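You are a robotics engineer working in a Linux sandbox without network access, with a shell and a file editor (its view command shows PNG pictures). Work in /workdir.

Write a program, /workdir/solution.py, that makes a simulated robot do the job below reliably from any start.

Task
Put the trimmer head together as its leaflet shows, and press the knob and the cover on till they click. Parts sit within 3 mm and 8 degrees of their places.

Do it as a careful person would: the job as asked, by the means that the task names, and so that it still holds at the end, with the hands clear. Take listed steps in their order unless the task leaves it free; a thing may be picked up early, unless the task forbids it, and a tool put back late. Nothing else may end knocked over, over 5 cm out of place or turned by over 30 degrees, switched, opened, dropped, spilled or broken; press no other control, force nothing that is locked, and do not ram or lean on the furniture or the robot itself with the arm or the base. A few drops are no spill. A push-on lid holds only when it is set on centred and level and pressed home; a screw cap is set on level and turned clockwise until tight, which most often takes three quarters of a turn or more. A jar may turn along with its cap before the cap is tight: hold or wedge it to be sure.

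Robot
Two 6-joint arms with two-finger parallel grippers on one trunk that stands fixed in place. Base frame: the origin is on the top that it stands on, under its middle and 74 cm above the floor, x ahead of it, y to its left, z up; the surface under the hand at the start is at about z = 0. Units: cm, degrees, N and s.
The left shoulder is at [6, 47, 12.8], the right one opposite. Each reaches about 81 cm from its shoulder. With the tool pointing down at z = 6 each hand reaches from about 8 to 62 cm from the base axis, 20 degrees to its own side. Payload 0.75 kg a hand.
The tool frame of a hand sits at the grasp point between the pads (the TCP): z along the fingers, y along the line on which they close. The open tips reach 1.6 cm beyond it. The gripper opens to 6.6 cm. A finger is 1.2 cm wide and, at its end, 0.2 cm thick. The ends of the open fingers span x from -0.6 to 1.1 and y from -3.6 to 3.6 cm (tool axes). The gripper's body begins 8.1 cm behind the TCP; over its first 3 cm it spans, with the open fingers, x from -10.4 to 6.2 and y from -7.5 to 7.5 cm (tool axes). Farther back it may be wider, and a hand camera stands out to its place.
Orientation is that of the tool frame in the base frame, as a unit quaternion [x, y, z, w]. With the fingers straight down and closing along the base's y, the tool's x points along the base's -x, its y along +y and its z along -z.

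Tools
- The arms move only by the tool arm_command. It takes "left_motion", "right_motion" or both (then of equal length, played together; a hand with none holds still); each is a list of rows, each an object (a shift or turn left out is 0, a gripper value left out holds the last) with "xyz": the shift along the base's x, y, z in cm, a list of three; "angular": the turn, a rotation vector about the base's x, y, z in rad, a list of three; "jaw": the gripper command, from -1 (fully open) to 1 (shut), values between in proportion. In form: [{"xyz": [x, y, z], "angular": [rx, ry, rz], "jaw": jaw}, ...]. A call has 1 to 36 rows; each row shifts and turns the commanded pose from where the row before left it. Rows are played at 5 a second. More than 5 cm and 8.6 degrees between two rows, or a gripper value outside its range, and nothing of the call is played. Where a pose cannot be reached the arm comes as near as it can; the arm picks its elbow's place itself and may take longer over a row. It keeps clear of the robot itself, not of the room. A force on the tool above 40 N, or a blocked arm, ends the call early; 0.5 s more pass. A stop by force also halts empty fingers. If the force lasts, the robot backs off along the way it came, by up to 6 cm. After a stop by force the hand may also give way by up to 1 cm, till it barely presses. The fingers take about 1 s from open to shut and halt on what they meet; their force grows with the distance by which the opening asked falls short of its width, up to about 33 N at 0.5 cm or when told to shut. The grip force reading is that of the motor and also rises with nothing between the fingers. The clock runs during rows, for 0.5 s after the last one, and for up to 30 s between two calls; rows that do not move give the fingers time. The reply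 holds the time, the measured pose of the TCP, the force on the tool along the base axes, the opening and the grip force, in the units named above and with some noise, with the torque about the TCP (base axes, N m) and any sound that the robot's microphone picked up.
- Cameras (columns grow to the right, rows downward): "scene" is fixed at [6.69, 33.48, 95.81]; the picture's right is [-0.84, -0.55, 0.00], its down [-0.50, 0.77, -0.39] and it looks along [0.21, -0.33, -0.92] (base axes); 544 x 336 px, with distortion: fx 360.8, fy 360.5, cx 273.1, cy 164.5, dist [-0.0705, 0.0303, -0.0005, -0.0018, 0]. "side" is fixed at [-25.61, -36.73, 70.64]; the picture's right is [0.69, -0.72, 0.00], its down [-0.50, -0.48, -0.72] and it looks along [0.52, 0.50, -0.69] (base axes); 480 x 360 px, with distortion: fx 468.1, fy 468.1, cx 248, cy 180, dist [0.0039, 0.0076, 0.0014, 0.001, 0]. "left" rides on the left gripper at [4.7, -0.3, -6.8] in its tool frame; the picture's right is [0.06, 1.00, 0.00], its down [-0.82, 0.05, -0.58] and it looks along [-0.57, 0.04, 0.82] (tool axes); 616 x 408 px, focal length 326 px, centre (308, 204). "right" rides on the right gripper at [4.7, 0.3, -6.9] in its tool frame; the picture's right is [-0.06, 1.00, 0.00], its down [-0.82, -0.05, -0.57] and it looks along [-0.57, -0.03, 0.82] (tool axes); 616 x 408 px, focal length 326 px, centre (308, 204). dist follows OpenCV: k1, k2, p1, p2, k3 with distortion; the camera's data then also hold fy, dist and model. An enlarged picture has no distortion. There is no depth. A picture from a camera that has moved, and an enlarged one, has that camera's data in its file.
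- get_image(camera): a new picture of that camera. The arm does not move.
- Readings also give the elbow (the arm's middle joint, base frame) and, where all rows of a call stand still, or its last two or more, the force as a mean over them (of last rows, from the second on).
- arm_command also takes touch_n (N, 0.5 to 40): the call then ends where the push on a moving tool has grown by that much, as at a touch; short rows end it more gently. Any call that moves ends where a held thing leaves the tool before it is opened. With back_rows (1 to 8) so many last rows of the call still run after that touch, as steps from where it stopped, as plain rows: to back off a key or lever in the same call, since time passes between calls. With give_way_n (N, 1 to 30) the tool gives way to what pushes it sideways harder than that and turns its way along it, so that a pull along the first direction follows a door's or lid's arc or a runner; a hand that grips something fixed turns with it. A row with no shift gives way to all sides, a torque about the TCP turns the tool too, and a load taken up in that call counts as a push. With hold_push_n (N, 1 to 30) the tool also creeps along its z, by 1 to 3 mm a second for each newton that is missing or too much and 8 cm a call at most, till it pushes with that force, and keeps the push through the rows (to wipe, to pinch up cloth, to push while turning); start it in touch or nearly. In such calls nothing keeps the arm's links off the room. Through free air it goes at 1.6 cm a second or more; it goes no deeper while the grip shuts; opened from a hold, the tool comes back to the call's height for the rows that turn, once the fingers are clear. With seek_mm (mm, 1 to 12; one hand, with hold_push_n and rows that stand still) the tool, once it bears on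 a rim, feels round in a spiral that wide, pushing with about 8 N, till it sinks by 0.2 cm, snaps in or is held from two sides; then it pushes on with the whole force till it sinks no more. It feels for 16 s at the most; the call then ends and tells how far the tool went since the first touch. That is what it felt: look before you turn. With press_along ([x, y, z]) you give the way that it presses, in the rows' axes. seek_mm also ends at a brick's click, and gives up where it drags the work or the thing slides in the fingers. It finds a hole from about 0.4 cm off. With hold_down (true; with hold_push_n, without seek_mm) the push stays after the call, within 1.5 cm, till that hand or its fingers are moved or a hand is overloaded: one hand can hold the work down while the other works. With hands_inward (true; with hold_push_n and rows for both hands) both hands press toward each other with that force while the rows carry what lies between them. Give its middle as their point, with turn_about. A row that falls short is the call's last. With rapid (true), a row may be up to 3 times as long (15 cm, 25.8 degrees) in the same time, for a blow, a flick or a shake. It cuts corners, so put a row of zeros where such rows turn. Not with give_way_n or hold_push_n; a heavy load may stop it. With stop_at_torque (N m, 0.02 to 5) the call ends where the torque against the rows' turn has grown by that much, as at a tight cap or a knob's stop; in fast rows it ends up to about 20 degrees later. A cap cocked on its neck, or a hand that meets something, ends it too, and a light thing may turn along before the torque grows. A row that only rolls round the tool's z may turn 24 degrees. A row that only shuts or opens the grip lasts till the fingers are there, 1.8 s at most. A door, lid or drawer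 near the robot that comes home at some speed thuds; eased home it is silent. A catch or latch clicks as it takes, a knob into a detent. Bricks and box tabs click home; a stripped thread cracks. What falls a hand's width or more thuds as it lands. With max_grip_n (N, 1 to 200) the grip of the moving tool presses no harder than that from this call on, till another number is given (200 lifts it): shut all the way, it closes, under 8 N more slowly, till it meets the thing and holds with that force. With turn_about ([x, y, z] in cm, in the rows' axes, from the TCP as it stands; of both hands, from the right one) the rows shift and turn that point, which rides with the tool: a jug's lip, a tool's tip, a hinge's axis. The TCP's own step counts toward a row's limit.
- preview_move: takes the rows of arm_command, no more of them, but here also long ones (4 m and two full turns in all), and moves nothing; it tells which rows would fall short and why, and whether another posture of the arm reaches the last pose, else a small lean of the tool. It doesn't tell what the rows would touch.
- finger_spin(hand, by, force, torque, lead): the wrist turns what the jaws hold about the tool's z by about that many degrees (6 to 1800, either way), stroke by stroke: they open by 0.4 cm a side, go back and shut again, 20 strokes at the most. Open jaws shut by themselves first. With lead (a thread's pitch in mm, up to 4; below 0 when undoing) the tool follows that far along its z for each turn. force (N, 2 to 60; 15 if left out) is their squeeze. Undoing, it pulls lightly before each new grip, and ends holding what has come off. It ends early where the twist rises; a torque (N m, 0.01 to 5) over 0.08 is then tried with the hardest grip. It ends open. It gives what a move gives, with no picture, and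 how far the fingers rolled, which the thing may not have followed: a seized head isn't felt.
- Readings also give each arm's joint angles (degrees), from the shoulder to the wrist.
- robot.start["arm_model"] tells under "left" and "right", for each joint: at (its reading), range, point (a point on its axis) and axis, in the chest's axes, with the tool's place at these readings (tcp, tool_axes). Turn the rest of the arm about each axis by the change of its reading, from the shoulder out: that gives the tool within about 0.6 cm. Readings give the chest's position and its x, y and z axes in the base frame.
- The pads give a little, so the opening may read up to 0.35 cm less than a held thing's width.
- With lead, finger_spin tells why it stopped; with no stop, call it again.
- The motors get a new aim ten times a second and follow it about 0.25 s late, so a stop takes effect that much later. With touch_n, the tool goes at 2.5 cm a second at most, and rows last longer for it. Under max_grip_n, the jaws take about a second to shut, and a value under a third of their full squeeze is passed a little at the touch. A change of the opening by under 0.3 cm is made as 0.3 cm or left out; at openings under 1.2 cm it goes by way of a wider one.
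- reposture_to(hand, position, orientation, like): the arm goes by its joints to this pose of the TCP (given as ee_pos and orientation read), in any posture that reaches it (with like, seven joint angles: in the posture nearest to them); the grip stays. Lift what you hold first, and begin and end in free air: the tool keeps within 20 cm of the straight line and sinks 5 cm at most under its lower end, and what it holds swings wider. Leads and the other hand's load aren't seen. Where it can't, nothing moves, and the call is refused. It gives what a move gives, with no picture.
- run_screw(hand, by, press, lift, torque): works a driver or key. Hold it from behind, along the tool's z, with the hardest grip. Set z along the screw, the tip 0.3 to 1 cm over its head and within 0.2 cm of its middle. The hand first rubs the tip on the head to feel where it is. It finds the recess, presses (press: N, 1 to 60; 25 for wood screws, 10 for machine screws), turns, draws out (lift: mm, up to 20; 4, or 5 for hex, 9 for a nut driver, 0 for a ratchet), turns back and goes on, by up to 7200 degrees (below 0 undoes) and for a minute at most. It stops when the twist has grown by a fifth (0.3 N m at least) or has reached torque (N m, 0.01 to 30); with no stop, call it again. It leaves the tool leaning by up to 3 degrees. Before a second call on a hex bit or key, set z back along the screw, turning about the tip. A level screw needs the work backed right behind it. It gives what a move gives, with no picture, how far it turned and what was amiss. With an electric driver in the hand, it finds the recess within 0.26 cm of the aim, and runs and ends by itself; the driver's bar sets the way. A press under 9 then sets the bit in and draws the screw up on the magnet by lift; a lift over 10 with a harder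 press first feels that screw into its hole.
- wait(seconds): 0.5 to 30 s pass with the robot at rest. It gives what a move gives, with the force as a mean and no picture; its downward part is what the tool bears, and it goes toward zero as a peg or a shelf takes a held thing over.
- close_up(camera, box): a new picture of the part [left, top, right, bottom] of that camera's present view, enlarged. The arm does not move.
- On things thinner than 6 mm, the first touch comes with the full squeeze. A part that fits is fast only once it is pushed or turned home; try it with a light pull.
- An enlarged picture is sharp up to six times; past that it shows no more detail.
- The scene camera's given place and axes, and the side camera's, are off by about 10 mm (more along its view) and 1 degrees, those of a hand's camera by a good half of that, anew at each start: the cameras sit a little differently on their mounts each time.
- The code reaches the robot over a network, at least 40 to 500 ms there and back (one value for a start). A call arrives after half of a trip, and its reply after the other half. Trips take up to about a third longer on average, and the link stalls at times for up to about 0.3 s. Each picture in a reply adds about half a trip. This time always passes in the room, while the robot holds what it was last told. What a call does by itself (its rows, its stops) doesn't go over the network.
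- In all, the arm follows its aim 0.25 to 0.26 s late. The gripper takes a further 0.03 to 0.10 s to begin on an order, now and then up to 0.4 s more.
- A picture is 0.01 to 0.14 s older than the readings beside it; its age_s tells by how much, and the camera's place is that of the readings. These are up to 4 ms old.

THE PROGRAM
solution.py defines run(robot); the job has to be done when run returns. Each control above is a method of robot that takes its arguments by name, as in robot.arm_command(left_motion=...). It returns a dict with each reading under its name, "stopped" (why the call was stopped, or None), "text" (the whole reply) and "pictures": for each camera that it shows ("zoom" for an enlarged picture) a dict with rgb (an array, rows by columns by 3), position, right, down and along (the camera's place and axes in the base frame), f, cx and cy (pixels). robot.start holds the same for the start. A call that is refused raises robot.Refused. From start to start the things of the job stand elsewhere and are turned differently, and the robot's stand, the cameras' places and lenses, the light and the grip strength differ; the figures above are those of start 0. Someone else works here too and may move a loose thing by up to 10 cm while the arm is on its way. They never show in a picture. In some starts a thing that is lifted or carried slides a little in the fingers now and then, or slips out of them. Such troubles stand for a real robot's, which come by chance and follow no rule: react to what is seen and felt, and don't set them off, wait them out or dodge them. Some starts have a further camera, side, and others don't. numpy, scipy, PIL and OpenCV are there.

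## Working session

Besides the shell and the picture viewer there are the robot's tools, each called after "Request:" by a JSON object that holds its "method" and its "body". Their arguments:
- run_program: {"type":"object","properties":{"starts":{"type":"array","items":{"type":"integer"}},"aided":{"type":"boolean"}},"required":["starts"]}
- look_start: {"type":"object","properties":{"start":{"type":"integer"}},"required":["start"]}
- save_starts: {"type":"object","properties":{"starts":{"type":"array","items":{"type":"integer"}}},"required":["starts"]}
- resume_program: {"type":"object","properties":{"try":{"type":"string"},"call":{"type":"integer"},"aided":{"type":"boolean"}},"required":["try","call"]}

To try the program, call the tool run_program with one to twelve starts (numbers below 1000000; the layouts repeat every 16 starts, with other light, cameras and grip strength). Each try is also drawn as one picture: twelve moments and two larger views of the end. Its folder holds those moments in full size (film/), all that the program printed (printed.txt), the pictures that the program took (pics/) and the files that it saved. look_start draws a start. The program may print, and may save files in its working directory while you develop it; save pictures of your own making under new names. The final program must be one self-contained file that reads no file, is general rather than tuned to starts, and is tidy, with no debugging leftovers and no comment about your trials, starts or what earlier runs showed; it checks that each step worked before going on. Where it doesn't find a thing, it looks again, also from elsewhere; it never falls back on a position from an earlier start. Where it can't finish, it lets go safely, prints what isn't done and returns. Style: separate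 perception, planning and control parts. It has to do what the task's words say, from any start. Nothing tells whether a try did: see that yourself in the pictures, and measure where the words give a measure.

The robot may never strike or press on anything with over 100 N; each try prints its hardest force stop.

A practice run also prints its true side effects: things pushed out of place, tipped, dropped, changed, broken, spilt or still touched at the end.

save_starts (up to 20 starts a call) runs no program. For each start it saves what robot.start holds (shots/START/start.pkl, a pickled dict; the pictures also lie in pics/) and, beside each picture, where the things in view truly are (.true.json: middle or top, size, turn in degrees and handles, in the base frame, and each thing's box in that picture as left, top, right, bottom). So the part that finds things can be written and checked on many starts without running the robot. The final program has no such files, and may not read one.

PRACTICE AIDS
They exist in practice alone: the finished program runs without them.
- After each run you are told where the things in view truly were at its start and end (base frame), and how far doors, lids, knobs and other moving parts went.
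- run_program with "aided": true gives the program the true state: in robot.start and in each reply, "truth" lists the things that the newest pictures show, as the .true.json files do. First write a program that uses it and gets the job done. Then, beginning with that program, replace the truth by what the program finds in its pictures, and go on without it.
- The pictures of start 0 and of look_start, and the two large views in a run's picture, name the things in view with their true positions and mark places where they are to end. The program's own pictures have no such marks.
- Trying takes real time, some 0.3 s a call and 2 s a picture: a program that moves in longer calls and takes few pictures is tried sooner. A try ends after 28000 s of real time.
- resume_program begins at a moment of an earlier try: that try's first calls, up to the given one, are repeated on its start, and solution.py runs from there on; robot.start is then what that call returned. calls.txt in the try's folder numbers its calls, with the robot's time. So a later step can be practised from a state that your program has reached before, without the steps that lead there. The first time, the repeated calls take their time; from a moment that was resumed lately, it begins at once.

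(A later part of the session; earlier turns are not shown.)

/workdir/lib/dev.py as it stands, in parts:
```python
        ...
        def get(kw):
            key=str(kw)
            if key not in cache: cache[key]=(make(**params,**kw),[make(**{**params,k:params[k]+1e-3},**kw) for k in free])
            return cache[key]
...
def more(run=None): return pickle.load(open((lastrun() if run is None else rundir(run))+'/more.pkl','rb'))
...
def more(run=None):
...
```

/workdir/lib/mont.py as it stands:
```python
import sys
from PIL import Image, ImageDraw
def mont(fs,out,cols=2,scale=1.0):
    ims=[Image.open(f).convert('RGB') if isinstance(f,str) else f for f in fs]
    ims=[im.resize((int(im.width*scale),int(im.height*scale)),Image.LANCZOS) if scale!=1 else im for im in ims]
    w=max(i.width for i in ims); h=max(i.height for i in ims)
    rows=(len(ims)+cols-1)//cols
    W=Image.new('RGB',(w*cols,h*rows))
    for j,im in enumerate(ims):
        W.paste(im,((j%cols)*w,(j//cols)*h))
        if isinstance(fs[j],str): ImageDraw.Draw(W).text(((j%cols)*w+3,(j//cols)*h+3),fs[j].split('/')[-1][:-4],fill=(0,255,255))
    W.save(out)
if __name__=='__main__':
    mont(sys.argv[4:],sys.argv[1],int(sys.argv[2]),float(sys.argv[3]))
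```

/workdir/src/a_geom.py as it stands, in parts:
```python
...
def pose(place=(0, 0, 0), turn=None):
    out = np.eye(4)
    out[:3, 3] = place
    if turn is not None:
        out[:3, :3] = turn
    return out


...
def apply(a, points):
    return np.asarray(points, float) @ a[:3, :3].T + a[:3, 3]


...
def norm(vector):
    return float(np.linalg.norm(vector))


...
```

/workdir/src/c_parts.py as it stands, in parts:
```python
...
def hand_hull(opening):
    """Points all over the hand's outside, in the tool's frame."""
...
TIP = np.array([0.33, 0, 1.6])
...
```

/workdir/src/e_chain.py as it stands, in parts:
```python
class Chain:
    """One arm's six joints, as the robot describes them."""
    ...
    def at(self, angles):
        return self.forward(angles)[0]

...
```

```bash
cd /workdir && for s in 2 6 9 10 7 1; do echo "== $s"; cat runs/036_start$s/printed.txt | cut -c1-400 | head -30; done
```

```text
== 2
shuffle: the housing is not where it was
moved housing to [24. -6.] gap 2.6; shuffle: the right arm stopped: out of reach
moved knob to [22. -3.] gap 2.7; shuffle: the hub is not in the fingers as it should be
moved hub to [18. -8.] gap 3.2; moved cover to [ 21. -15.] gap 3.2; moved eyelet to [47. 39.] gap 3.2; 
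shuffled at call 200
The trimmer head is together.
calls 626 cpu 197
== 6
moved housing to [ 30. -10.] gap 3.4; moved eyelet to [22. 13.] gap 9.6; moved spool to [ 9. 29.] gap 3.0; moved eyelet to [40.  2.] gap 3.0; shuffle: the left arm stopped: out of reach
~^^^^^
  File "solution.py", line 1805, in lift
    arm.rise(max(least, top + 1 - points[over, 2].min(initial=np.inf)))
    ~~~~~~~~^^^^^^^^^^^^^^^^^^^^^^^^^^^^^^^^^^^^^^^^^^^^^^^^^^^^^^^^^^^
  File "solution.py", line 1435, in rise
    self.go(next((target for target in targets if self.angles_for(target, 0) is not None), targets[0]), pace)
    ~~~~~~~^^^^^^^^^^^^^^^^^^^^^^^^^^^^^^^^^^^^^^^^^^^^^^^^^^^^^^^^^^^^^^^^^^^^^^^^^^^^^^^^^^^^^^^^^^^^^^^^^^
  File "solution.py", line 1429, in go
    self.travel([self.solve(target)], pace, opening, free)
    ~~~~~~~~~~~^^^^^^^^^^^^^^^^^^^^^^^^^^^^^^^^^^^^^^^^^^^
  File "solution.py", line 1420, in travel
    self.follow([angles for a, b in legs for angles in self.between(a, b, pace, easing=True)], opening, free)
    ~~~~~~~~~~~^^^^^^^^^^^^^^^^^^^^^^^^^^^^^^^^^^^^^^^^^^^^^^^^^^^^^^^^^^^^^^^^^^^^^^^^^^^^^^^^^^^^^^^^^^^^^^
  File "solution.py", line 1976, in _fo
    before, bias = a.angles, 0; _follow(a, path, opening, free)
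                                ~~~~~~~^^^^^^^^^^^^^^^^^^^^^^^^
  File "solution.py", line 1413, in follow
    self.play(aims + [aims[-1] + self.FLICK, aims[-1]], opening)
    ~~~~~~~~~^^^^^^^^^^^^^^^^^^^^^^^^^^^^^^^^^^^^^^^^^^^^^^^^^^^
  File "solution.py", line 1956, in g
    r = f(self, *a, **k); show(self, r, *a, **k); return r
  File "solution.py", line 1396, in play
    raise Blocked(f"the {self.side} arm stopped: {self.reply['stopped'] or 'out of reach'}")
<run_path>.Blocked: the left arm stopped: out of reach

calls 204 cpu 70
== 9
shuffle: a pose is beyond the right arm
moved housing to [30. 11.] gap 3.0; moved hub to [28. 14.] gap 6.9; shuffle: the left arm stopped: out of reach
moved knob to [9. 7.] gap 2.5; moved eyelet to [ 26. -17.] gap 2.9; moved eyelet to [32. 44.] gap 14.4; 
shuffled at call 232
The trimmer head is together.
calls 760 cpu 267
== 10
moved housing to [31. -2.] gap 3.4; moved knob to [ 35. -28.] gap 2.8; moved spring to [ 12. -13.] gap 10.5; shuffle: a pose is beyond the right arm
moved hub to [ 50. -15.] gap 3.0; shuffle: a pose is beyond the left arm
moved eyelet to [39. -5.] gap 2.8; 
shuffled at call 196
Taking a step up again: the spring is not where it was
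The trimmer head is together.
calls 600 cpu 186
== 7
moved housing to [17. -1.] gap 5.0; moved spring to [54. 31.] gap 15.8; shuffle: the cover slipped out of the fingers
moved cover to [ 16. -15.] gap 2.9; moved spool to [48. 26.] gap 3.1; moved eyelet to [35.  9.] gap 2.9; 
shuffled at call 232
Taking a step up again: the eyelet is not where it was
The trimmer head is together.
calls 694 cpu 219
== 1
shuffle: the housing slipped out of the fingers
moved housing to [25. -1.] gap 4.0; moved spool to [45. 27.] gap 2.7; moved knob to [34.  2.] gap 2.7; shuffle: the cover slipped out of the fingers
moved cover to [29. -7.] gap 2.6; moved eyelet to [27.  3.] gap 3.2; 
shuffled at call 220
The trimmer head is together.
calls 673 cpu 227
```

```bash
cd /workdir && grep -n "SETBACK" -B12 -A6 runs/036_start6/notes.txt | cut -c1-200 | head -80
```

```text
204-[187] TAKE left hub   cpu 67
205-[188]     l 13r tip [14.45  0.69  8.56] w6.55 [0.6, -2.1, 2.0]  
206-[190]   find#94 l hub TRAC 0.77 n320 at [10.45 -1.55 -0.1 ] yaw -0.0 d [-0.04 -0.04 -0.1 ] [ 0.1 -0.1 -0. ]
207-[191]     l 7r tip [10.48 -1.57  3.29] w4.15 [0.5, -0.9, 2.7]  
208-[193]   find#95 l hub TRAC 0.78 n385 at [10.53 -1.54 -0.04] yaw -0.0 d [ 0.08  0.01 -0.04] [ 0.2 -0.3  0. ]
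209-[194]     l 7r tip [10.46 -1.61  1.07] w4.15 [-0.5, 1.2, 2.0]  
210-[195]     l 3r tip [10.52 -1.49  0.93] w4.15 [-1.1, 1.2, 0.1]  
211-[197]   find#96 l hub TRAC 0.81 n401 at [10.54 -1.52  0.  ] yaw -0.0 d [0.01 0.02 0.  ] [ 0.2 -0.3  0. ]
212-[198]     l 6r tip [10.52 -1.52  0.95] w2.49 [-0.4, -0.3, -0.3]  
213-[200]   find#97 l hub TRAC 0.82 n339 at [10.57 -1.57  0.02] yaw -0.0 d [ 0.03 -0.05  0.02] [ 0.2 -0.2 -0. ]
214-[201]     l 5r tip [10.52 -1.55  2.39] w2.49 [0.3, -3.4, -2.9]  part [10.57 -1.59  1.44] t0.3 y-0.2 
215-[201] PUT left  cpu 68
216:[202] SETBACK the left arm stopped: out of reach
217-[202] RECOVER cpu 70
218-[203]     l 6r tip [ 7.39  2.61 14.15] w2.49 [2.6, -6.3, -0.9]  part [ 7.39  3.08 13.32] t30.9 y29.8 
219:[204] SETBACK the left arm stopped: out of reach
```

```bash
cd /workdir && cat > tmp/oor.py <<'EOF'
import sys; sys.path.insert(0,'lib')
from dev import *
for n in sys.argv[1:]:
    L=pickle.load(open(f'runs/{n}/log.pkl','rb'))
    for i,e in enumerate(L):
        t=e['r'].get('text','')
        if 'out of reach' in t:
            print(n,i,e['name'],len(e['kw'].get('left_motion',e['kw'].get('right_motion',[]))),t[:900]); print()
EOF
python3 tmp/oor.py 036_start6 036_start2 036_start9; grep -n "SETBACK" -B8 -A3 runs/036_start2/notes.txt | cut -c1-200 | head -60
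```

```text
036_start6 201 arm_command 36 clock: 427.2
left_ee_pos: [8.27, 2.62, 15.48]
left_orientation: [0.797, 0.567, -0.188, -0.088]
left_contact_force: [3.6, -10.4, 1.1]
left_ft_torque: [0.02, 0.09, -0.12]
left_gripper_width: 2.49
left_gripper_force: 29.3
left_joint angles: [76.6, 17.6, 0.0, 83.7, 24.1, 81.1, -36.9]
left_elbow: [9.41, 32.7, 39.61]
left hand out of reach, approached as far as the arm can: row 20 (row 20: the arm would meet the robot's body; short by 1.2 cm and 7.0 degrees)
right_ee_pos: [28.41, -47.03, 27.88]
right_orientation: [-0.002, 1.0, -0.017, 0.018]
right_contact_force: [1.2, -0.1, -0.2]
right_ft_torque: [-0.02, 0.02, -0.01]
right_gripper_width: 6.55
right_gripper_force: 0.0
right_joint angles: [1.6, -26.0, 0.0, 105.5, -2.0, 98.6, 0.9]
right_elbow: [-1.8, -47.2, 42.4]
left joints allow a turn about the tool's z of: [130.0, -210.0]
chest position: [-0.0, -0.01, 12.79]
chest axes: [[1.0, 0.0, 0.0], [0.0

036_start6 203 arm_command 5 clock: 430.1
left_ee_pos: [8.25, 2.85, 16.47]
left_orientation: [0.797, 0.567, -0.187, -0.085]
left_contact_force: [1.0, -1.1, -4.1]
left_ft_torque: [-0.19, 0.05, -0.03]
left_gripper_width: 2.49
left_gripper_force: 29.2
left_joint angles: [76.6, 16.5, 0.0, 83.3, 23.9, 82.0, -36.3]
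left_elbow: [9.31, 33.1, 39.9]
left hand out of reach, approached as far as the arm can: row 2 (row 2: the arm would meet the robot's body; short by 0.3 cm and 0.0 degrees)
right_ee_pos: [28.41, -47.03, 27.88]
right_orientation: [-0.002, 1.0, -0.017, 0.018]
right_contact_force: [0.0, 0.4, 0.0]
right_ft_torque: [-0.03, -0.02, -0.04]
right_gripper_width: 6.55
right_gripper_force: 0.1
right_joint angles: [1.6, -26.0, 0.0, 105.5, -2.0, 98.6, 0.9]
right_elbow: [-1.8, -47.2, 42.4]
left joints allow a turn about the tool's z of: [130.0, -210.0]
chest position: [-0.0, -0.01, 12.79]
chest axes: [[1.0, 0.0, 0.0], [0.0, 1

036_start2 101 arm_command 36 clock: 240.9
left_ee_pos: [27.77, 46.95, 28.13]
left_orientation: [-0.012, 1.0, -0.009, -0.003]
left_contact_force: [1.8, -1.1, 1.1]
left_ft_torque: [0.03, 0.0, 0.07]
left_gripper_width: 6.55
left_gripper_force: 0.1
left_joint angles: [-0.8, -25.6, 0.0, 104.7, 1.0, 101.2, 0.8]
left_elbow: [-1.59, 46.9, 42.39]
right_ee_pos: [17.09, -4.74, 5.48]
right_orientation: [-0.586, 0.81, -0.007, 0.027]
right_contact_force: [-1.1, -6.7, 0.0]
right_ft_torque: [-0.05, 0.06, 0.08]
right_gripper_width: 4.32
right_gripper_force: 11.8
right_joint angles: [76.5, 20.7, 0.0, 95.7, -3.0, 61.9, 6.0]
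right_elbow: [9.79, -31.3, 38.79]
right hand out of reach, approached as far as the arm can: row 15 (row 15: the arm would meet the robot's body; short by 0.3 cm and 4.0 degrees)
right joints allow a turn about the tool's z of: [160.0, -180.0]
chest position: [-0.01, -0.0, 12.8]
chest axes: [[1.0, 0.0, 0.0], [0.0, 

036_start9 160 arm_command 36 clock: 354.9
left_ee_pos: [15.05, -9.87, 22.17]
left_orientation: [0.552, 0.804, -0.21, 0.061]
left_contact_force: [4.8, -17.1, 5.5]
left_ft_torque: [0.1, 0.06, -0.12]
left_gripper_width: 4.32
left_gripper_force: 12.8
left_joint angles: [76.5, 31.1, 0.0, 49.7, 13.3, 77.8, 7.2]
left_elbow: [10.81, 26.99, 35.39]
left hand out of reach, approached as far as the arm can: row 25 (row 25: the arm would meet the robot's body; short by 0.9 cm and 4.0 degrees)
right_ee_pos: [28.28, -46.88, 27.96]
right_orientation: [-0.008, 1.0, 0.02, 0.008]
right_contact_force: [1.8, 0.2, 1.1]
right_ft_torque: [0.0, 0.07, -0.03]
right_gripper_width: 6.57
right_gripper_force: 0.0
right_joint angles: [-1.8, -25.5, 0.0, 105.0, 2.3, 99.6, -2.3]
right_elbow: [-1.49, -46.8, 42.38]
left joints allow a turn about the tool's z of: [0.0, -160.0]
chest position: [0.01, 0.01, 12.8]
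chest axes: [[1.0, 0.0, 0.0], [0.0, 1.0, 0

61-[73]   find#25 r cover REST 0.84 n544 at [37.04 -4.38 -0.03] yaw -63.6 d [ 0.04  0.12 -0.03] [  0.   -0.  -63.6]
62-[73] TAKE left housing   cpu 29
63-[74]     r 22r tip [ 27.76 -46.98  26.46] w6.61 [3.8, 1.4, 3.8]  
64-[75]     l 15r tip [30.78 18.12 11.83] w6.61 [-4.8, 6.3, -1.4]  
65-[77]   find#26 l housing TRAC 0.81 n394 at [27.59 14.23  0.  ] yaw -72.7 d [-0.02 -0.01  0.  ] [-0.   0.  -0.1]
66-[78]     l 7r tip [30.99 17.87  4.95] w1.77 [0.1, -2.5, 3.4]  
67-[79]     l 3r tip [30.85 18.03  4.74] w1.77 [1.6, -1.3, -0.1]  
68-[80]   find#27 l housing TRAC 0.14 n175 at [26.9  12.78 -0.02] yaw -74.5 d [-0.7  -1.45 -0.02] [ 0.  -0.  -1.7]
69:[80] SETBACK the housing is not where it was
70-[80] RECOVER cpu 30
71-[81]     l 6r tip [30.83 18.05  4.74] w3.16 [-1.0, -0.3, -0.4]  
72-[82]     l 7r tip [30.8  18.1   7.62] w3.16 [0.3, -0.4, -4.5]  
--
82-[93]   find#30 r knob TRAC 0.79 n329 at [11.7  -4.1  -0.08] yaw -0.0 d [-0.01  0.   -0.08] [ 0.   0.2 -0. ]
83-[94]     r 8r tip [11.59 -3.99  1.1 ] w6.61 [0.2, 2.2, 3.7]  
84-[95]     r 3r tip [11.68 -4.08  1.04] w6.61 [-0.5, 0.6, -0.6]  
85-[97]   find#31 r knob TRAC 0.74 n430 at [11.68 -4.1  -0.08] yaw -0.0 d [-0.02  0.   -0.08] [0.1 0.3 0. ]
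86-[98]     r 6r tip [11.67 -4.08  1.06] w4.32 [-0.6, -0.4, -0.3]  
87-[100]   find#32 r knob TRAC 0.73 n413 at [11.66 -4.13 -0.08] yaw -0.0 d [-0.01 -0.03 -0.08] [0.1 0.2 0. ]
88-[101]     r 5r tip [11.67 -4.04  2.44] w4.32 [1.1, 1.8, -4.1]  part [11.66 -4.09  1.38] t0.1 y-0.0 
89-[101] PUT right  cpu 35
90:[102] SETBACK the right arm stopped: out of reach
91-[102] RECOVER cpu 36
92-[103]     l 6r tip [27.54 47.11 26.48] w6.55 [1.5, 0.1, 1.0]  
93-[104]     r 6r tip [16.94 -4.6   3.78] w4.32 [-1.6, -6.9, 0.5]  part [16.82 -4.89  2.77] t16.7 y-81.0 
--
115-[125]     r 3r tip [ 9.28 10.63  2.09] w4.21 [-1.3, -3.2, 21.0]  
116-[126]     r 3r tip [ 9.33 10.67  2.1 ] w4.21 [0.2, 0.5, 23.9]  
117-[127]     r 3r tip [ 9.31 10.66  2.13] w4.21 [-0.5, -0.2, 25.7]  
118-[128]     r 3r tip [ 9.3  10.68  2.16] w4.21 [1.1, -0.4, 28.7]  
119-[129]     r 3r tip [ 9.28 10.65  2.2 ] w4.21 [-2.7, -6.5, 30.1]  
120-[130]     r 3r tip [ 9.3  10.72  2.23] w4.21 [0.9, 2.1, 35.3]  
121-[132]   find#38 r hub TRAC 0.82 n605 at [ 9.13 10.26  0.02] yaw -0.0 d [ 0.01 -0.    0.02] [-0.1 -0.1  0. ]
122-[133]     r 6r tip [ 9.24 10.67  2.27] w0.0 [-2.2, -6.0, 33.4]  
123:[133] SETBACK the hub is not in the fingers as it should be
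124-[133] RECOVER cpu 41
125-[134]     l 6r tip [27.48 47.15 26.49] w6.55 [0.4, -0.6, -0.2]  
126-[135]     r 6r tip [ 9.26 10.69  2.24] w1.39 [-0.7, -3.0, 32.5]  
```

```bash
cd /workdir && grep -n "SETBACK" -B8 -A3 runs/036_start9/notes.txt | cut -c1-200 | head -40; grep -n "SETBACK" -B8 -A3 runs/036_start10/notes.txt | cut -c1-200 | head -50
```

```text
126-[104]   find#73 r housing TRAC 0.77 n269 at [16.09 -6.18  0.01] yaw 37.7 d [ 0.02 -0.03  0.01] [ 0. -0.  0.]
127-[105]     r 8r tip [20.87 -7.86  2.  ] w1.83 [1.9, 1.7, 2.5]  
128-[106]     r 3r tip [20.73 -7.9   2.03] w1.83 [0.7, 0.5, -1.5]  
129-[107]   find#74 r housing TRAC 0.77 n282 at [16.09 -6.18  0.02] yaw 37.7 d [-0.01  0.01  0.02] [ 0. -0. -0.]
130-[108]     r 6r tip [20.77 -7.9   2.04] w0.45 [1.8, 0.3, 0.2]  
131-[109]   find#75 r housing TRAC 0.76 n258 at [16.04 -6.16  0.02] yaw 37.4 d [-0.04  0.02  0.02] [ 0.1 -0.  -0.3]
132-[110]     r 10r tip [20.69 -7.94  6.64] w0.45 [0.1, 2.8, -4.3]  part [15.96 -6.2   4.61] t0.2 y37.4 
133-[110] PUT right  cpu 49
134:[110] SETBACK a pose is beyond the right arm
135-[110] RECOVER cpu 49
136-[111]     l 6r tip [27.71 47.07 26.73] w6.6 [1.3, -0.6, -0.2]  
137-[112]     r 6r tip [20.75 -7.91  6.74] w0.45 [-0.7, -0.7, -4.2]  part [16.02 -6.19  4.7 ] t0.1 y37.6 
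--
180-[151]     l 7r tip [ 19.17 -18.08   3.74] w6.6 [-5.1, 14.6, 1.2]  
181-[153]   find#89 l knob TRAC 0.73 n380 at [ 19.21 -18.15  -0.08] yaw 0.0 d [-0.02 -0.   -0.08] [-0.2  0.   0. ]
182-[154]     l 7r tip [ 19.16 -18.21   1.27] w6.6 [-2.2, 2.6, 2.4]  
183-[156]   find#90 l knob TRAC 0.68 n405 at [ 19.2  -18.16  -0.08] yaw 0.0 d [-0.   -0.   -0.08] [-0.2  0.1 -0. ]
184-[157]     l 6r tip [ 19.1  -18.19   1.17] w4.32 [-3.7, 8.2, 2.6]  
185-[159]   find#91 l knob TRAC 0.63 n391 at [ 19.12 -18.09  -0.08] yaw -0.0 d [-0.08  0.07 -0.08] [-0.2  0.1 -0. ]
186-[160]     l 5r tip [ 19.1  -18.21   2.4 ] w4.32 [1.8, -5.3, -4.0]  part [ 19.12 -18.12   1.23] t0.1 y-0.2 
187-[160] PUT left  cpu 63
188:[161] SETBACK the left arm stopped: out of reach
189-[161] RECOVER cpu 65
190-[162]     l 6r tip [14.48 -9.43 20.22] w4.32 [4.3, -16.3, 4.3]  part [14.05 -9.   19.22] t27.0 y30.9 
191-[163]     l 5r tip [14.48 -9.14 22.26] w4.32 [-1.0, 5.4, -1.8]  part [14.04 -8.73 21.26] t26.8 y31.8 
142-[142]   find#53 r hub TRAC 0.71 n376 at [28.38 20.67  0.01] yaw 0.0 d [ 0.02 -0.01  0.01] [-0.2  0.1  0. ]
143-[143]     r 6r tip [28.22 20.52  0.92] w4.2 [-1.3, -3.5, 1.8]  
144-[144]     r 3r tip [28.34 20.62  1.13] w4.2 [-2.5, -8.9, -1.8]  
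145-[146]   find#54 r hub TRAC 0.75 n433 at [28.36 20.65  0.03] yaw 0.0 d [-0.02 -0.03  0.03] [-0.4  0.1 -0. ]
146-[147]     r 6r tip [28.37 20.65  1.37] w2.5 [-3.5, -9.4, 0.3]  
147-[149]   find#55 r hub TRAC 0.77 n381 at [28.36 20.68  0.18] yaw 0.0 d [0.   0.04 0.18] [-0.4  0.2  0. ]
148-[150]     r 5r tip [28.4  20.6   2.81] w2.5 [-0.7, -2.0, -4.3]  part [28.39 20.62  1.44] t0.2 y-0.1 
149-[150] PUT right  cpu 47
150:[150] SETBACK a pose is beyond the right arm
151-[150] RECOVER cpu 47
152-[151]     l 6r tip [27.69 47.15 26.85] w3.23 [0.3, 0.4, 1.5]  
153-[152]     r 6r tip [28.42 20.67  3.03] w2.5 [-0.4, -1.1, -1.9]  part [28.41 20.7   1.66] t0.1 y-0.1 
--
174-[170]   find#62 l eyelet TRAC 0.73 n207 at [19.46 10.16 -0.04] yaw 81.1 d [-0.   -0.01 -0.04] [0.  0.  0.1]
175-[171]     l 7r tip [19.38 10.29  0.58] w2.99 [-1.9, 2.7, 1.6]  
176-[172]     l 3r tip [19.46 10.14  0.59] w2.99 [-1.2, 1.1, -1.1]  
177-[174]   find#63 l eyelet TRAC 0.79 n249 at [19.5  10.18 -0.03] yaw 80.9 d [ 0.04  0.02 -0.03] [ 0.   0.1 -0.2]
178-[175]     l 6r tip [19.56 10.12  0.57] w0.88 [0.0, -1.3, 0.1]  
179-[177]   find#64 l eyelet TRAC 0.75 n237 at [19.51 10.13 -0.01] yaw 80.7 d [ 0.01 -0.05 -0.01] [ 0.   0.1 -0.2]
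180-[178]     l 5r tip [19.61 10.11  2.07] w0.88 [-1.4, 0.2, -3.9]  part [19.55 10.12  1.5 ] t0.2 y80.6 
181-[178] PUT left  cpu 52
182:[178] SETBACK a pose is beyond the left arm
183-[178] RECOVER cpu 52
184-[179]     l 6r tip [19.63 10.07  2.11] w0.88 [0.6, -0.2, -4.6]  part [19.57 10.08  1.55] t0.2 y80.6 
185-[180]     l 5r tip [19.7   9.99  3.65] w0.88 [-0.4, -2.4, -3.7]  part [19.65 10.    3.08] t0.6 y80.6 
--
432-[404]   find#170 l hub SEAT 0.78 n573 at [30.66 -1.67  0.43] yaw -38.1 d [ 0.   -0.04  0.03] [-0.3 -0.2 -0. ]
433-[404] TAKE right spring   cpu 126
434-[405]     l 26r tip [27.75 46.98 26.49] w6.6 [5.2, -1.6, 4.6]  
435-[406]     r 18r tip [ 13.74 -11.35  10.16] w6.6 [-3.5, -8.4, -1.0]  
436-[408]   find#171 r spring TRAC 0.68 n490 at [ 11.68 -12.89   0.  ] yaw 64.8 d [ 0.   -0.13  0.  ] [ 0.1 -0.  -0.8]
437-[409]     r 7r tip [ 11.85 -12.6    3.6 ] w3.6 [1.4, 0.7, 3.1]  
438-[410]     r 3r tip [ 11.73 -12.82   3.63] w3.6 [0.8, 4.4, -2.0]  
439-[412]   find#172 r spring TRAC 0.04 n611 at [ 11.16 -12.63  -0.  ] yaw 64.7 d [-0.52  0.27 -0.  ] [ 0.   0.  -0.1]
440:[412] SETBACK the spring is not where it was
441-[412] RECOVER cpu 127
442-[413]     l 6r tip [27.7  47.02 26.4 ] w6.6 [3.0, -1.2, 2.1]  
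443-[414]     r 6r tip [ 11.73 -12.86   3.65] w5.0 [2.2, 6.2, -1.3]  
```

```bash
cd /workdir && sed -n 100,130p runs/036_start2/notes.txt | cut -c1-200; cat > tmp/calls.py <<'EOF'
import sys; sys.path.insert(0,'lib')
from dev import *
L=pickle.load(open(f'runs/{sys.argv[1]}/log.pkl','rb'))
for i in map(int,sys.argv[2:]):
    e=L[i]; print(i,e['name'],list(e.get('pics',{})));print(e['r'].get('text','')[:1200]);print()
EOF
python3 tmp/calls.py 036_start2 122 129; cat show.py | head -30
```

```text
[110]     r 5r tip [23.93 -4.19  1.21] w4.32 [0.6, 2.2, 2.0]  part [23.93 -4.21  0.08] t0.5 y-90.2 
[110] LET_GO right cpu 38
[111]     r 6r tip [23.9  -4.15  1.19] w5.71 [0.3, 2.0, 1.0]  
[112]     r 7r tip [24.03 -4.06  4.01] w5.71 [1.9, 3.1, -4.1]  
[113]     r 13r tip [21.91 -7.95 24.29] w6.61 [-3.8, -8.7, -3.9]  
[114] SCAN right cpu 39
[115]   find#35 r knob REST 0.82 n322 at [23.78 -4.34  0.05] yaw -0.0 d [0.03 0.16 0.05] [ 0.1 -0.  -0. ]
[115] TAKE right hub   cpu 40
[116]     r 17r tip [13.11  8.05  8.61] w6.61 [-2.9, -8.7, -0.1]  
[118]   find#36 r hub TRAC 0.80 n382 at [ 9.12 10.27 -0.01] yaw -0.0 d [-0.02 -0.01 -0.01] [-0.  0. -0.]
[119]     r 7r tip [ 9.15 10.31  3.34] w4.21 [-1.9, -8.9, 1.3]  
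[121]   find#37 r hub TRAC 0.81 n500 at [ 9.12 10.26  0.02] yaw -0.0 d [-0.   -0.01  0.02] [-0.1 -0.  -0. ]
[122]     r 7r tip [ 9.28 10.61  2.11] w4.21 [0.2, 4.2, 13.2]  
[123]     r 3r tip [ 9.28 10.6   2.11] w4.21 [-1.1, -0.7, 15.0]  
[124]     r 3r tip [ 9.27 10.6   2.1 ] w4.21 [-2.7, -7.8, 17.0]  
[125]     r 3r tip [ 9.28 10.63  2.09] w4.21 [-1.3, -3.2, 21.0]  
[126]     r 3r tip [ 9.33 10.67  2.1 ] w4.21 [0.2, 0.5, 23.9]  
[127]     r 3r tip [ 9.31 10.66  2.13] w4.21 [-0.5, -0.2, 25.7]  
[128]     r 3r tip [ 9.3  10.68  2.16] w4.21 [1.1, -0.4, 28.7]  
[129]     r 3r tip [ 9.28 10.65  2.2 ] w4.21 [-2.7, -6.5, 30.1]  
[130]     r 3r tip [ 9.3  10.72  2.23] w4.21 [0.9, 2.1, 35.3]  
[132]   find#38 r hub TRAC 0.82 n605 at [ 9.13 10.26  0.02] yaw -0.0 d [ 0.01 -0.    0.02] [-0.1 -0.1  0. ]
[133]     r 6r tip [ 9.24 10.67  2.27] w0.0 [-2.2, -6.0, 33.4]  
[133] SETBACK the hub is not in the fingers as it should be
[133] RECOVER cpu 41
[134]     l 6r tip [27.48 47.15 26.49] w6.55 [0.4, -0.6, -0.2]  
[135]     r 6r tip [ 9.26 10.69  2.24] w1.39 [-0.7, -3.0, 32.5]  
[136]     r 7r tip [8.89 9.7  2.16] w1.39 [2.2, 8.7, -1.6]  
[137]     r 33r tip [ 27.12 -47.79  23.96] w1.39 [0.5, 1.6, -3.9]  
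[139]     l 26r tip [11.7  20.03 20.83] w6.55 [0.3, -5.1, 4.5]  
[140] SCAN left cpu 42
import sys
exec(open('/workdir/lib/dev.py').read())
run=sys.argv[1]; run=int(run) if run.isdigit() else run
K=more(run)['keep']; idx=[int(a) for a in sys.argv[2:] if a.lstrip('-').isdigit()]
kept([K[i] for i in idx],min(3,len(idx)),scale=1.0 if len(idx)<=6 else 0.7,marks='raw' not in sys.argv)Traceback (most recent call last):
  File "/workdir/tmp/calls.py", line 5, in <module>
    e=L[i]; print(i,e['name'],list(e.get('pics',{})));print(e['r'].get('text','')[:1200]);print()
                              ~~~~^^^^^^^^^^^^^^^^^^
TypeError: 'NoneType' object is not iterable
```

```bash
cd /workdir && sed -i "s/list(e.get('pics',{}))/list(e.get('pics') or {})/" tmp/calls.py && python3 tmp/calls.py 036_start2 121 129 135; python3 show.py 036_start2 36 37 38 raw; ls runs/036_start2/film | head -30
```

```text
121 arm_command []
clock: 272.1
left_ee_pos: [27.71, 46.98, 28.14]
left_orientation: [-0.012, 1.0, -0.009, -0.003]
left_contact_force: [1.0, -0.6, 0.8]
left_ft_torque: [0.03, 0.02, 0.06]
left_gripper_width: 6.55
left_gripper_force: 0.2
left_joint angles: [-0.9, -25.7, 0.0, 104.8, 1.0, 101.2, 0.7]
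left_elbow: [-1.59, 46.9, 42.39]
right_ee_pos: [10.2, 9.56, 3.07]
right_orientation: [0.221, 0.915, 0.093, -0.325]
right_contact_force: [0.2, 4.2, 13.2]
right_ft_torque: [-1.12, -1.74, -0.54]
right_gripper_width: 4.21
right_gripper_force: 0.0
right_joint angles: [73.1, 43.7, 0.0, 69.8, 43.6, 64.2, 81.2]
right_elbow: [13.31, -23.1, 30.38]
right joints allow a turn about the tool's z of: [90.0, -250.0]
chest position: [-0.01, -0.0, 12.8]
chest axes: [[1.0, 0.0, 0.0001], [0.0, 1.0, 0.0], [-0.0001, 0.0, 1.0]]

129 arm_command []
clock: 281.4
left_ee_pos: [27.71, 46.98, 28.15]
left_orientation: [-0.012, 1.0, -0.009, -0.003]
left_contact_force: [0.5, -1.2, 0.5]
left_ft_torque: [-0.01, 0.02, 0.0]
left_gripper_width: 6.55
left_gripper_force: 0.1
left_joint angles: [-0.9, -25.7, 0.0, 104.8, 1.0, 101.2, 0.7]
left_elbow: [-1.7, 46.9, 42.4]
right_ee_pos: [10.22, 9.66, 3.17]
right_orientation: [0.218, 0.914, 0.096, -0.328]
right_contact_force: [0.9, 2.1, 35.3]
right_ft_torque: [-2.71, -4.4, -0.8]
right_gripper_width: 4.21
right_gripper_force: 0.1
right_joint angles: [73.0, 43.7, 0.0, 69.6, 44.2, 64.3, 80.6]
right_elbow: [13.3, -23.0, 30.41]
right joints allow a turn about the tool's z of: [90.0, -250.0]
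chest position: [-0.01, -0.0, 12.8]
chest axes: [[1.0, 0.0, 0.0003], [0.0, 1.0, 0.0], [-0.0003, 0.0, 1.0]]

135 arm_command []
clock: 290.3
left_ee_pos: [27.7, 46.99, 28.15]
left_orientation: [-0.012, 1.0, -0.009, -0.002]
left_contact_force: [0.4, -0.2, 0.8]
left_ft_torque: [0.04, 0.01, 0.05]
left_gripper_width: 6.55
left_gripper_force: 0.0
left_joint angles: [-0.9, -25.7, 0.0, 104.8, 1.1, 101.2, 0.7]
left_elbow: [-1.7, 46.9, 42.4]
right_ee_pos: [9.86, 8.69, 3.12]
right_orientation: [0.217, 0.915, 0.073, -0.332]
right_contact_force: [2.2, 8.7, -1.6]
right_ft_torque: [-0.06, 0.04, -0.09]
right_gripper_width: 1.39
right_gripper_force: 0.0
right_joint angles: [73.0, 43.5, 0.0, 70.1, 43.5, 66.7, 81.5]
right_elbow: [13.3, -23.1, 30.48]
right joints allow a turn about the tool's z of: [90.0, -250.0]
chest position: [-0.01, -0.0, 12.8]
chest axes: [[1.0, 0.0, 0.0], [0.0, 1.0, 0.0], [0.0, 0.0, 1.0]]

00_0s.png
01_37s.png
02_86s.png
03_160s.png
04_230s.png
05_324s.png
06_431s.png
07_584s.png
08_740s.png
09_875s.png
10_1023s.png
11_1167s.png
```

View /workdir/tmp/m.png

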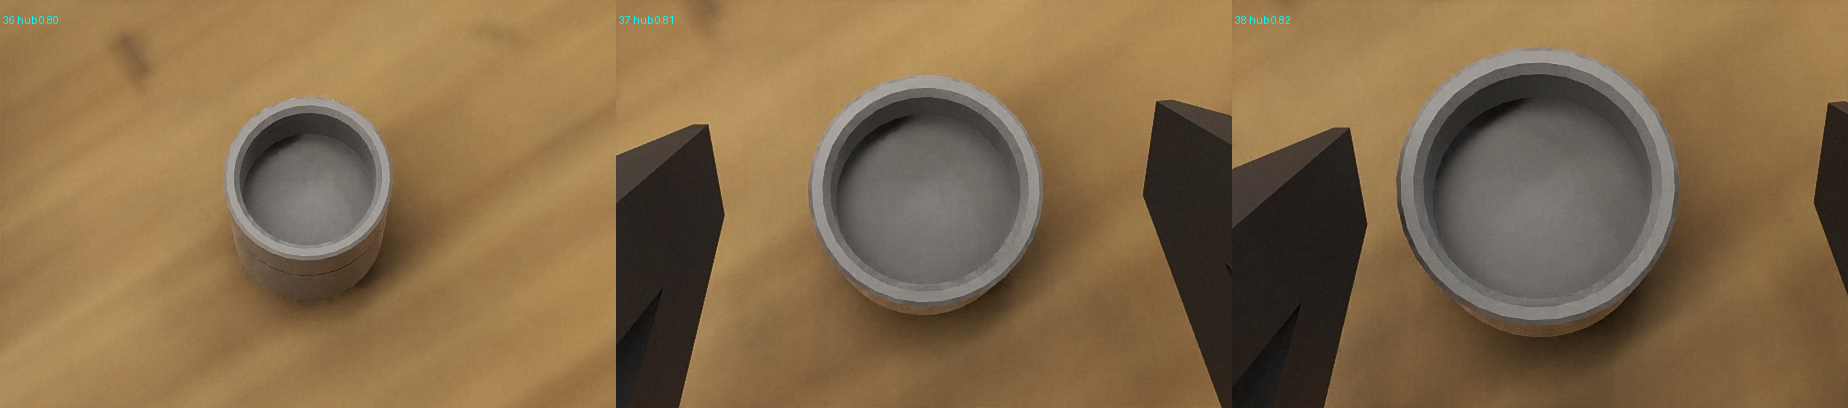

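```bash
cd /workdir && cat > tmp/c2.py <<'EOF'
import sys; sys.path.insert(0,'lib')
from dev import *
L=pickle.load(open('runs/036_start2/log.pkl','rb'))
r=L[129]['r']
T=pose(r['right_ee_pos'],Rotation.from_quat(r['right_orientation']).as_matrix())
h=hand_hull(4.2); P=apply(T,h)
for a,b in zip(h,P):
    if a[2]<-5 and b[2]<9: print(a,b)
for i in (120,118,130,131):
    print(i,[(t.get('name'),t.get('middle') or t.get('top')) for t in (L[i]['r'].get('truth') or [])])
EOF
python3 tmp/c2.py; sed -n 69,82p runs/036_start2/notes.txt | cut -c1-150; grep -n housing runs/036_start2/notes.txt | sed -n 18,30p | cut -c1-150
```

```text
[-3.117  2.85  -5.9  ] [16.977  9.261  5.784]
[-3.117  5.05  -5.9  ] [17.993 11.211  5.855]
[-3.117 -2.85  -5.9  ] [14.346  4.208  5.599]
[-3.117 -5.05  -5.9  ] [13.331  2.257  5.527]
[-0.218  2.85  -5.9  ] [14.977 10.234  7.644]
[-0.218  5.05  -5.9  ] [15.993 12.184  7.716]
[-0.218 -2.85  -5.9  ] [12.346  5.181  7.459]
[-0.218 -5.05  -5.9  ] [11.33   3.231  7.388]
[-3.5 -7.7 -7.8] [13.431 -0.826  6.652]
[-3.5 -4.  -7.8] [15.139  2.454  6.772]
[-3.5  0.  -7.8] [16.985  6.     6.902]
[-3.5  4.  -7.8] [18.832  9.546  7.032]
[-3.5  7.7 -7.8] [20.54  12.826  7.152]
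[ 0.  -7.7 -7.8] [11.017  0.349  8.897]
[-10.6  -2.7  -9. ] [21.305  0.842  3.178]
[-10.6  -2.7 -14. ] [24.095 -0.751  7.01 ]
[-10.6   2.7  -9. ] [23.798  5.629  3.354]
[-10.6   2.7 -14. ] [26.588  4.036  7.185]
[-7.  -2.7 -9. ] [18.822  2.05   5.488]
[-7.   2.7 -9. ] [21.315  6.837  5.663]
120 [('trimmer head housing', None), ('line eyelet', None), ('line eyelet', None), ('drive hub', None), ('bump spring', None), ('wound spool', None), ('bump knob', None), ('spool cover', None)]
118 [('trimmer head housing', None), ('line eyelet', None), ('line eyelet', None), ('drive hub', None), ('bump spring', None), ('wound spool', None), ('bump knob', None), ('spool cover', None)]
130 [('trimmer head housing', None), ('line eyelet', None), ('line eyelet', None), ('drive hub', None), ('bump spring', None), ('wound spool', None), ('bump knob', None), ('spool cover', None)]
131 [('trimmer head housing', None), ('line eyelet', None), ('line eyelet', None), ('drive hub', None), ('bump spring', None), ('wound spool', None), ('bump knob', None), ('spool cover', None)]
[80] SETBACK the housing is not where it was
[80] RECOVER cpu 30
[81]     l 6r tip [30.83 18.05  4.74] w3.16 [-1.0, -0.3, -0.4]  
[82]     l 7r tip [30.8  18.1   7.62] w3.16 [0.3, -0.4, -4.5]  
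[83]     r 6r tip [ 27.59 -47.07  26.35] w6.61 [4.2, 1.1, 2.3]  
[84]     l 9r tip [25.2  17.25 23.14] w6.55 [1.6, -3.1, 0.0]  
[85] SCAN left cpu 31
[86]   find#28 l housing REST 0.81 n604 at [22.5   7.62 -0.01] yaw -73.0 d [-0.5   1.37 -0.01] [  0.1   0.1 -73. ]
[86] TAKE right knob   cpu 34
[87]     l 17r tip [27.71 47.04 26.58] w6.55 [5.3, -1.6, 4.7]  
[88]     r 20r tip [13.82 -5.32 10.27] w6.61 [-2.4, -8.4, -1.5]  
[90]   find#29 r knob TRAC 0.82 n257 at [11.7  -4.1  -0.07] yaw -0.0 d [ 0.07 -0.   -0.07] [ 0.1  0.1 -0. ]
[91]     r 7r tip [11.7  -4.11  3.79] w6.61 [0.0, -0.4, 2.5]  
[93]   find#30 r knob TRAC 0.79 n329 at [11.7  -4.1  -0.08] yaw -0.0 d [-0.01  0.   -0.08] [ 0.   0.2 -0. ]
200:[213]   find#56 l housing UNKN 0.80 n376 at [21.98  7.18  0.08] yaw -69.8 d [ 0.22 -0.1   1.58] [-0.1  1.2  0.4]
202:[216]   find#57 l housing UNKN 0.83 n634 at [22.56  7.28  0.02] yaw -70.0 d [-0.11  0.08  0.02] [0.  0.2 0.2]
204:[220]   find#58 l housing UNKN 0.82 n630 at [22.7   7.12  0.01] yaw -70.5 d [ 0.05 -0.04  0.01] [-0.1  0.   0. ]
206:[224]   find#59 l housing UNKN 0.82 n603 at [22.64  7.1   0.02] yaw -71.2 d [-0.01 -0.04  0.02] [-0.  -0.1 -0.1]
208:[228]   find#60 l housing UNKN 0.81 n522 at [22.65  7.12  0.04] yaw -71.1 d [ 0.02 -0.02  0.04] [-0.2 -0.  -0. ]
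212:[232]   find#61 r housing UNKN 0.82 n363 at [22.54  6.41  0.07] yaw -69.6 d [-0.07 -0.77  1.57] [-1.3 -0.5  1.5]
214:[236]   find#62 r housing UNKN 0.83 n596 at [22.36  7.1  -0.06] yaw -69.8 d [ 0.09 -0.09 -0.06] [-0.1 -1.2 -0.3]
216:[241]   find#63 r housing UNKN 0.83 n629 at [22.27  7.11 -0.02] yaw -70.8 d [ 0.04 -0.05 -0.02] [-0.2  0.  -0.1]
218:[245]   find#64 r housing UNKN 0.83 n612 at [22.29  7.13 -0.02] yaw -70.9 d [ 0.03 -0.02 -0.02] [-0.1  0.2 -0. ]
220:[249]   find#65 r housing UNKN 0.83 n639 at [22.24  7.09 -0.01] yaw -71.0 d [-0.02 -0.03 -0.01] [-0.   0.2 -0.1]
306:[307]   find#120 l housing TRAC 0.81 n254 at [22.46  7.09  0.02] yaw -71.4 d [-0.    0.01  0.02] [ 0.  -0.  -0.1]
311:[311]   find#123 l housing TRAC 0.79 n228 at [22.46  7.08  0.02] yaw -71.3 d [-0.   -0.01  0.02] [ 0. -0.  0.]
321:[320]   find#126 l housing TRAC 0.79 n198 at [22.51  7.06  0.03] yaw -71.3 d [ 0.05 -0.02  0.03] [ 0. -0. -0.]
```

View /workdir/runs/036_start2/film/05_324s.png

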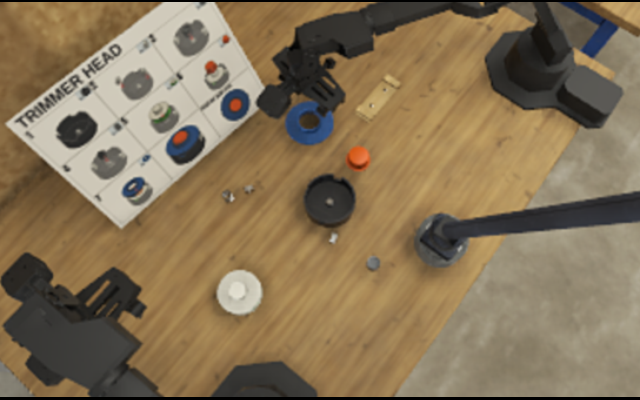

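```bash
cd /workdir && cp -r src tmp/src_bak7 && cat tmp/rand.py && cat lib/static.py && cat > tmp/miss.py <<'EOF'
import sys; sys.path.insert(0,'lib')
from dev import *
rows=[]
for d in sorted(glob.glob('runs/03[456]_start*')):
    L=pickle.load(open(d+'/log.pkl','rb')); F=more(os.path.basename(d))['follow']
    ch={s:Chain(L[0]['r'],s) for s in('left','right')} if 'arm_model' in L[0]['r'] else None
    for f in F:
        if f['free']:
            c=ch[f['side']]; m=apply(c.at(f['goal']),TIP)-apply(c.at(f['got']),TIP)
            rows.append((f['n'],norm(m[:2]),m[2],d,f['call']))
for name,sel in(('single',[r for r in rows if r[0]==1]),('multi',[r for r in rows if r[0]>1])):
    a=np.array([r[1:3] for r in sel]); print(name,len(a),np.percentile(a[:,0],[50,90,99,99.9,100]),np.percentile(a[:,1],[0,.1,1,50,99,99.9,100]))
    for r in sorted(sel,key=lambda r:-np.hypot(r[1],r[2]))[:14]: print('  ',r[0],round(r[1],2),round(r[2],2),r[3],r[4])
EOF
python3 tmp/miss.py
```

```text
exec(open('/workdir/lib/static.py').read())
BASE=[laid(n) for n in range(16)]
P={}
for s in BASE:
    for p in s.bench.parts:
        if p.rest is not None: P.setdefault(p.kind.name,[]).append(p.rest[:2,3])
L=np.array([[*s.bench.leaflet[:2,3],yaw_of(s.bench.leaflet)] for s in BASE if s.bench.leaflet is not None and abs(yaw_of(s.bench.leaflet))<1])
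def layout(seed):
    rng=np.random.default_rng(seed); s=laid(seed%16); b=s.bench
    for p in b.parts: p.rest=None
    l=rng.normal(L.mean(0),L.std(0)); b.leaflet=upright(l[0],l[1],0,l[2])
    for p in b.parts:
        a=np.array(P[p.kind.name])
        while True:
            xy=rng.multivariate_normal(a.mean(0),np.cov(a.T)*1.2)
            reach=min(norm(xy-arm.chain.shoulder[:2]) for arm in s.arms)
            if xy[0]<3 or reach>REACH or reach<17: continue
            if b.gaps(np.array([[*xy,0.1],[*xy,1.2]]))[1:].min()>p.kind.radius+GAP: break
        p.lies(upright(*xy,0,rng.uniform(-np.pi,np.pi)))
    return s
REACH=max(min(norm(p.rest[:2,3]-arm.chain.shoulder[:2]) for arm in s.arms) for s in BASE for p in s.bench.parts if p.rest is not None)+1
G=[min(norm(p.rest[:2,3]-q.rest[:2,3])-p.kind.radius-q.kind.radius for p in s.bench.parts for q in s.bench.parts if p is not q and p.rest is not None and q.rest is not None) for s in BASE]
GAP=min(G)-0.2
def simulate(s):
    b,p=s.bench,s.planner; out=[]
    for step in range(22):
        if not b.steps_left(): return True,out
        kind,seat=b.steps_left()[0]; parts=b.loose(kind)
        fit=p.fitters(parts[0],seat)
        if not fit: part,seat,fit=b.housing,None,dict.fromkeys(s.arms,0)
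        else: part=min(parts,key=lambda part:norm(part.last-min(fit,key=fit.get).chain.shoulder))
        r=next(p.routes(part,seat,fit),None)
        if r is None: out.append(f'{part.kind.name}@{part.last[:2].round(0)} noroute picks={len(p.picks(part))} for {kind.name}'); return False,out
        arm,grasp,tool,direct=r; part.tried.append((arm,grasp))
        out.append(f"{part.kind.name[:3]}/{arm.side[0]}{lean_of(tool)/DEG:.0f}{'' if direct else '*'}")
        part.rest=None
        if direct: part.seat=seat
        else: part.lies(p.staging(arm,part,grasp.hold,grasp.opening,fit)@np.eye(4)); part.lies(upright(*part.rest[:2,3],0,yaw_of(part.rest)))
    return False,out
if __name__=='__main__':
    print('reach',REACH,'gaps',np.round(sorted(G),1),'leaflet',L.mean(0),L.std(0))
    for seed in range(int(sys.argv[1]),int(sys.argv[2])):
        s=layout(seed); h=s.bench.housing.last[:2].round(0); ok,out=simulate(s)
        print(seed,'ok  ' if ok else 'FAIL',h,' '.join(out),flush=True)
exec(open('/workdir/lib/dev.py').read())
class Dummy:
    def __init__(s, start): s.start=start
def setup(n, zeros=None):
    start=pickle.load(open(f'/workdir/shots/{n}/start.pkl','rb'))
    scout=Scout(Dummy(start))
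    if zeros is not None:
        for a,z in zip(scout.arms,zeros): a.calibration.set(np.r_[np.radians(z),np.zeros(12)])
    truth={}
    for f in glob.glob(f'/workdir/shots/{n}/pics/*.true.json'):
        t=json.load(open(f))
        for th in (t if isinstance(t,list) else t.get('things',[])): truth[th['name']]=th
    return scout,truth
def things(n):
    out=[]
    for f in sorted(glob.glob(f'/workdir/shots/{n}/pics/*.true.json')):
        for t in json.load(open(f))['things']:
            if not any(t['name']==o['name'] and norm(np.subtract(t['centre'],o['centre']))<0.5 for o in out): out.append(t)
    return out
def laid(n,zeros=None):
    scout,_=setup(n,zeros); b=scout.bench
    for t in things(n):
        name=t['name'].split()[-1]; c=t['centre']
        if name=='leaflet':
            yaw=(t['yaw']+90)*DEG; b.leaflet=upright(c[0],c[1],0,yaw)@pose((-9.65,0,0)); continue
        p=[p for p in b.parts if p.kind.name==name and p.rest is None]
        if p and t['size'][2]<5: p[0].lies(upright(c[0],c[1],0,t['yaw']*DEG))
    pic=Picture(scout.robot.start['pictures']['scene'])
    return scout
single 1571 [0.067 0.134 0.256 0.47  0.52 ] [-1.121 -1.1   -0.31  -0.003  0.271  1.21   1.735]
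   1 0.52 1.74 runs/036_start2 148
   1 0.43 1.49 runs/036_start2 149
   1 0.49 -1.12 runs/036_start2 130
   1 0.42 -1.11 runs/036_start2 129
   1 0.45 -1.09 runs/036_start2 128
   1 0.45 -1.09 runs/036_start2 127
   1 0.46 -1.08 runs/036_start2 126
   1 0.37 -1.08 runs/036_start2 124
   1 0.4 -1.06 runs/036_start2 125
   1 0.37 -1.07 runs/036_start2 123
   1 0.35 1.0 runs/036_start2 150
   1 0.23 0.71 runs/036_start2 151
   1 0.15 0.54 runs/036_start2 152
   1 0.16 0.52 runs/034_start97 145
multi 4246 [0.088 0.173 0.283 0.431 1.067] [-1.044 -0.532 -0.297  0.003  0.321  0.957  3.049]
   5 1.07 3.05 runs/036_start2 136
   31 0.95 2.42 runs/036_start2 137
   4 0.74 2.29 runs/036_start2 147
   18 0.72 2.21 runs/036_start2 144
   5 0.39 -1.04 runs/036_start2 122
   17 0.24 0.96 runs/036_start5 187
   17 0.18 0.96 runs/036_start2 195
   4 0.27 -0.77 runs/036_start10 458
   4 0.3 -0.74 runs/036_start10 320
   8 0.03 0.7 runs/036_start6 103
   17 0.17 -0.67 runs/036_start2 595
   3 0.29 -0.55 runs/036_start9 163
   4 0.37 0.49 runs/035_start113 242
   3 0.13 0.56 runs/036_start2 105
```

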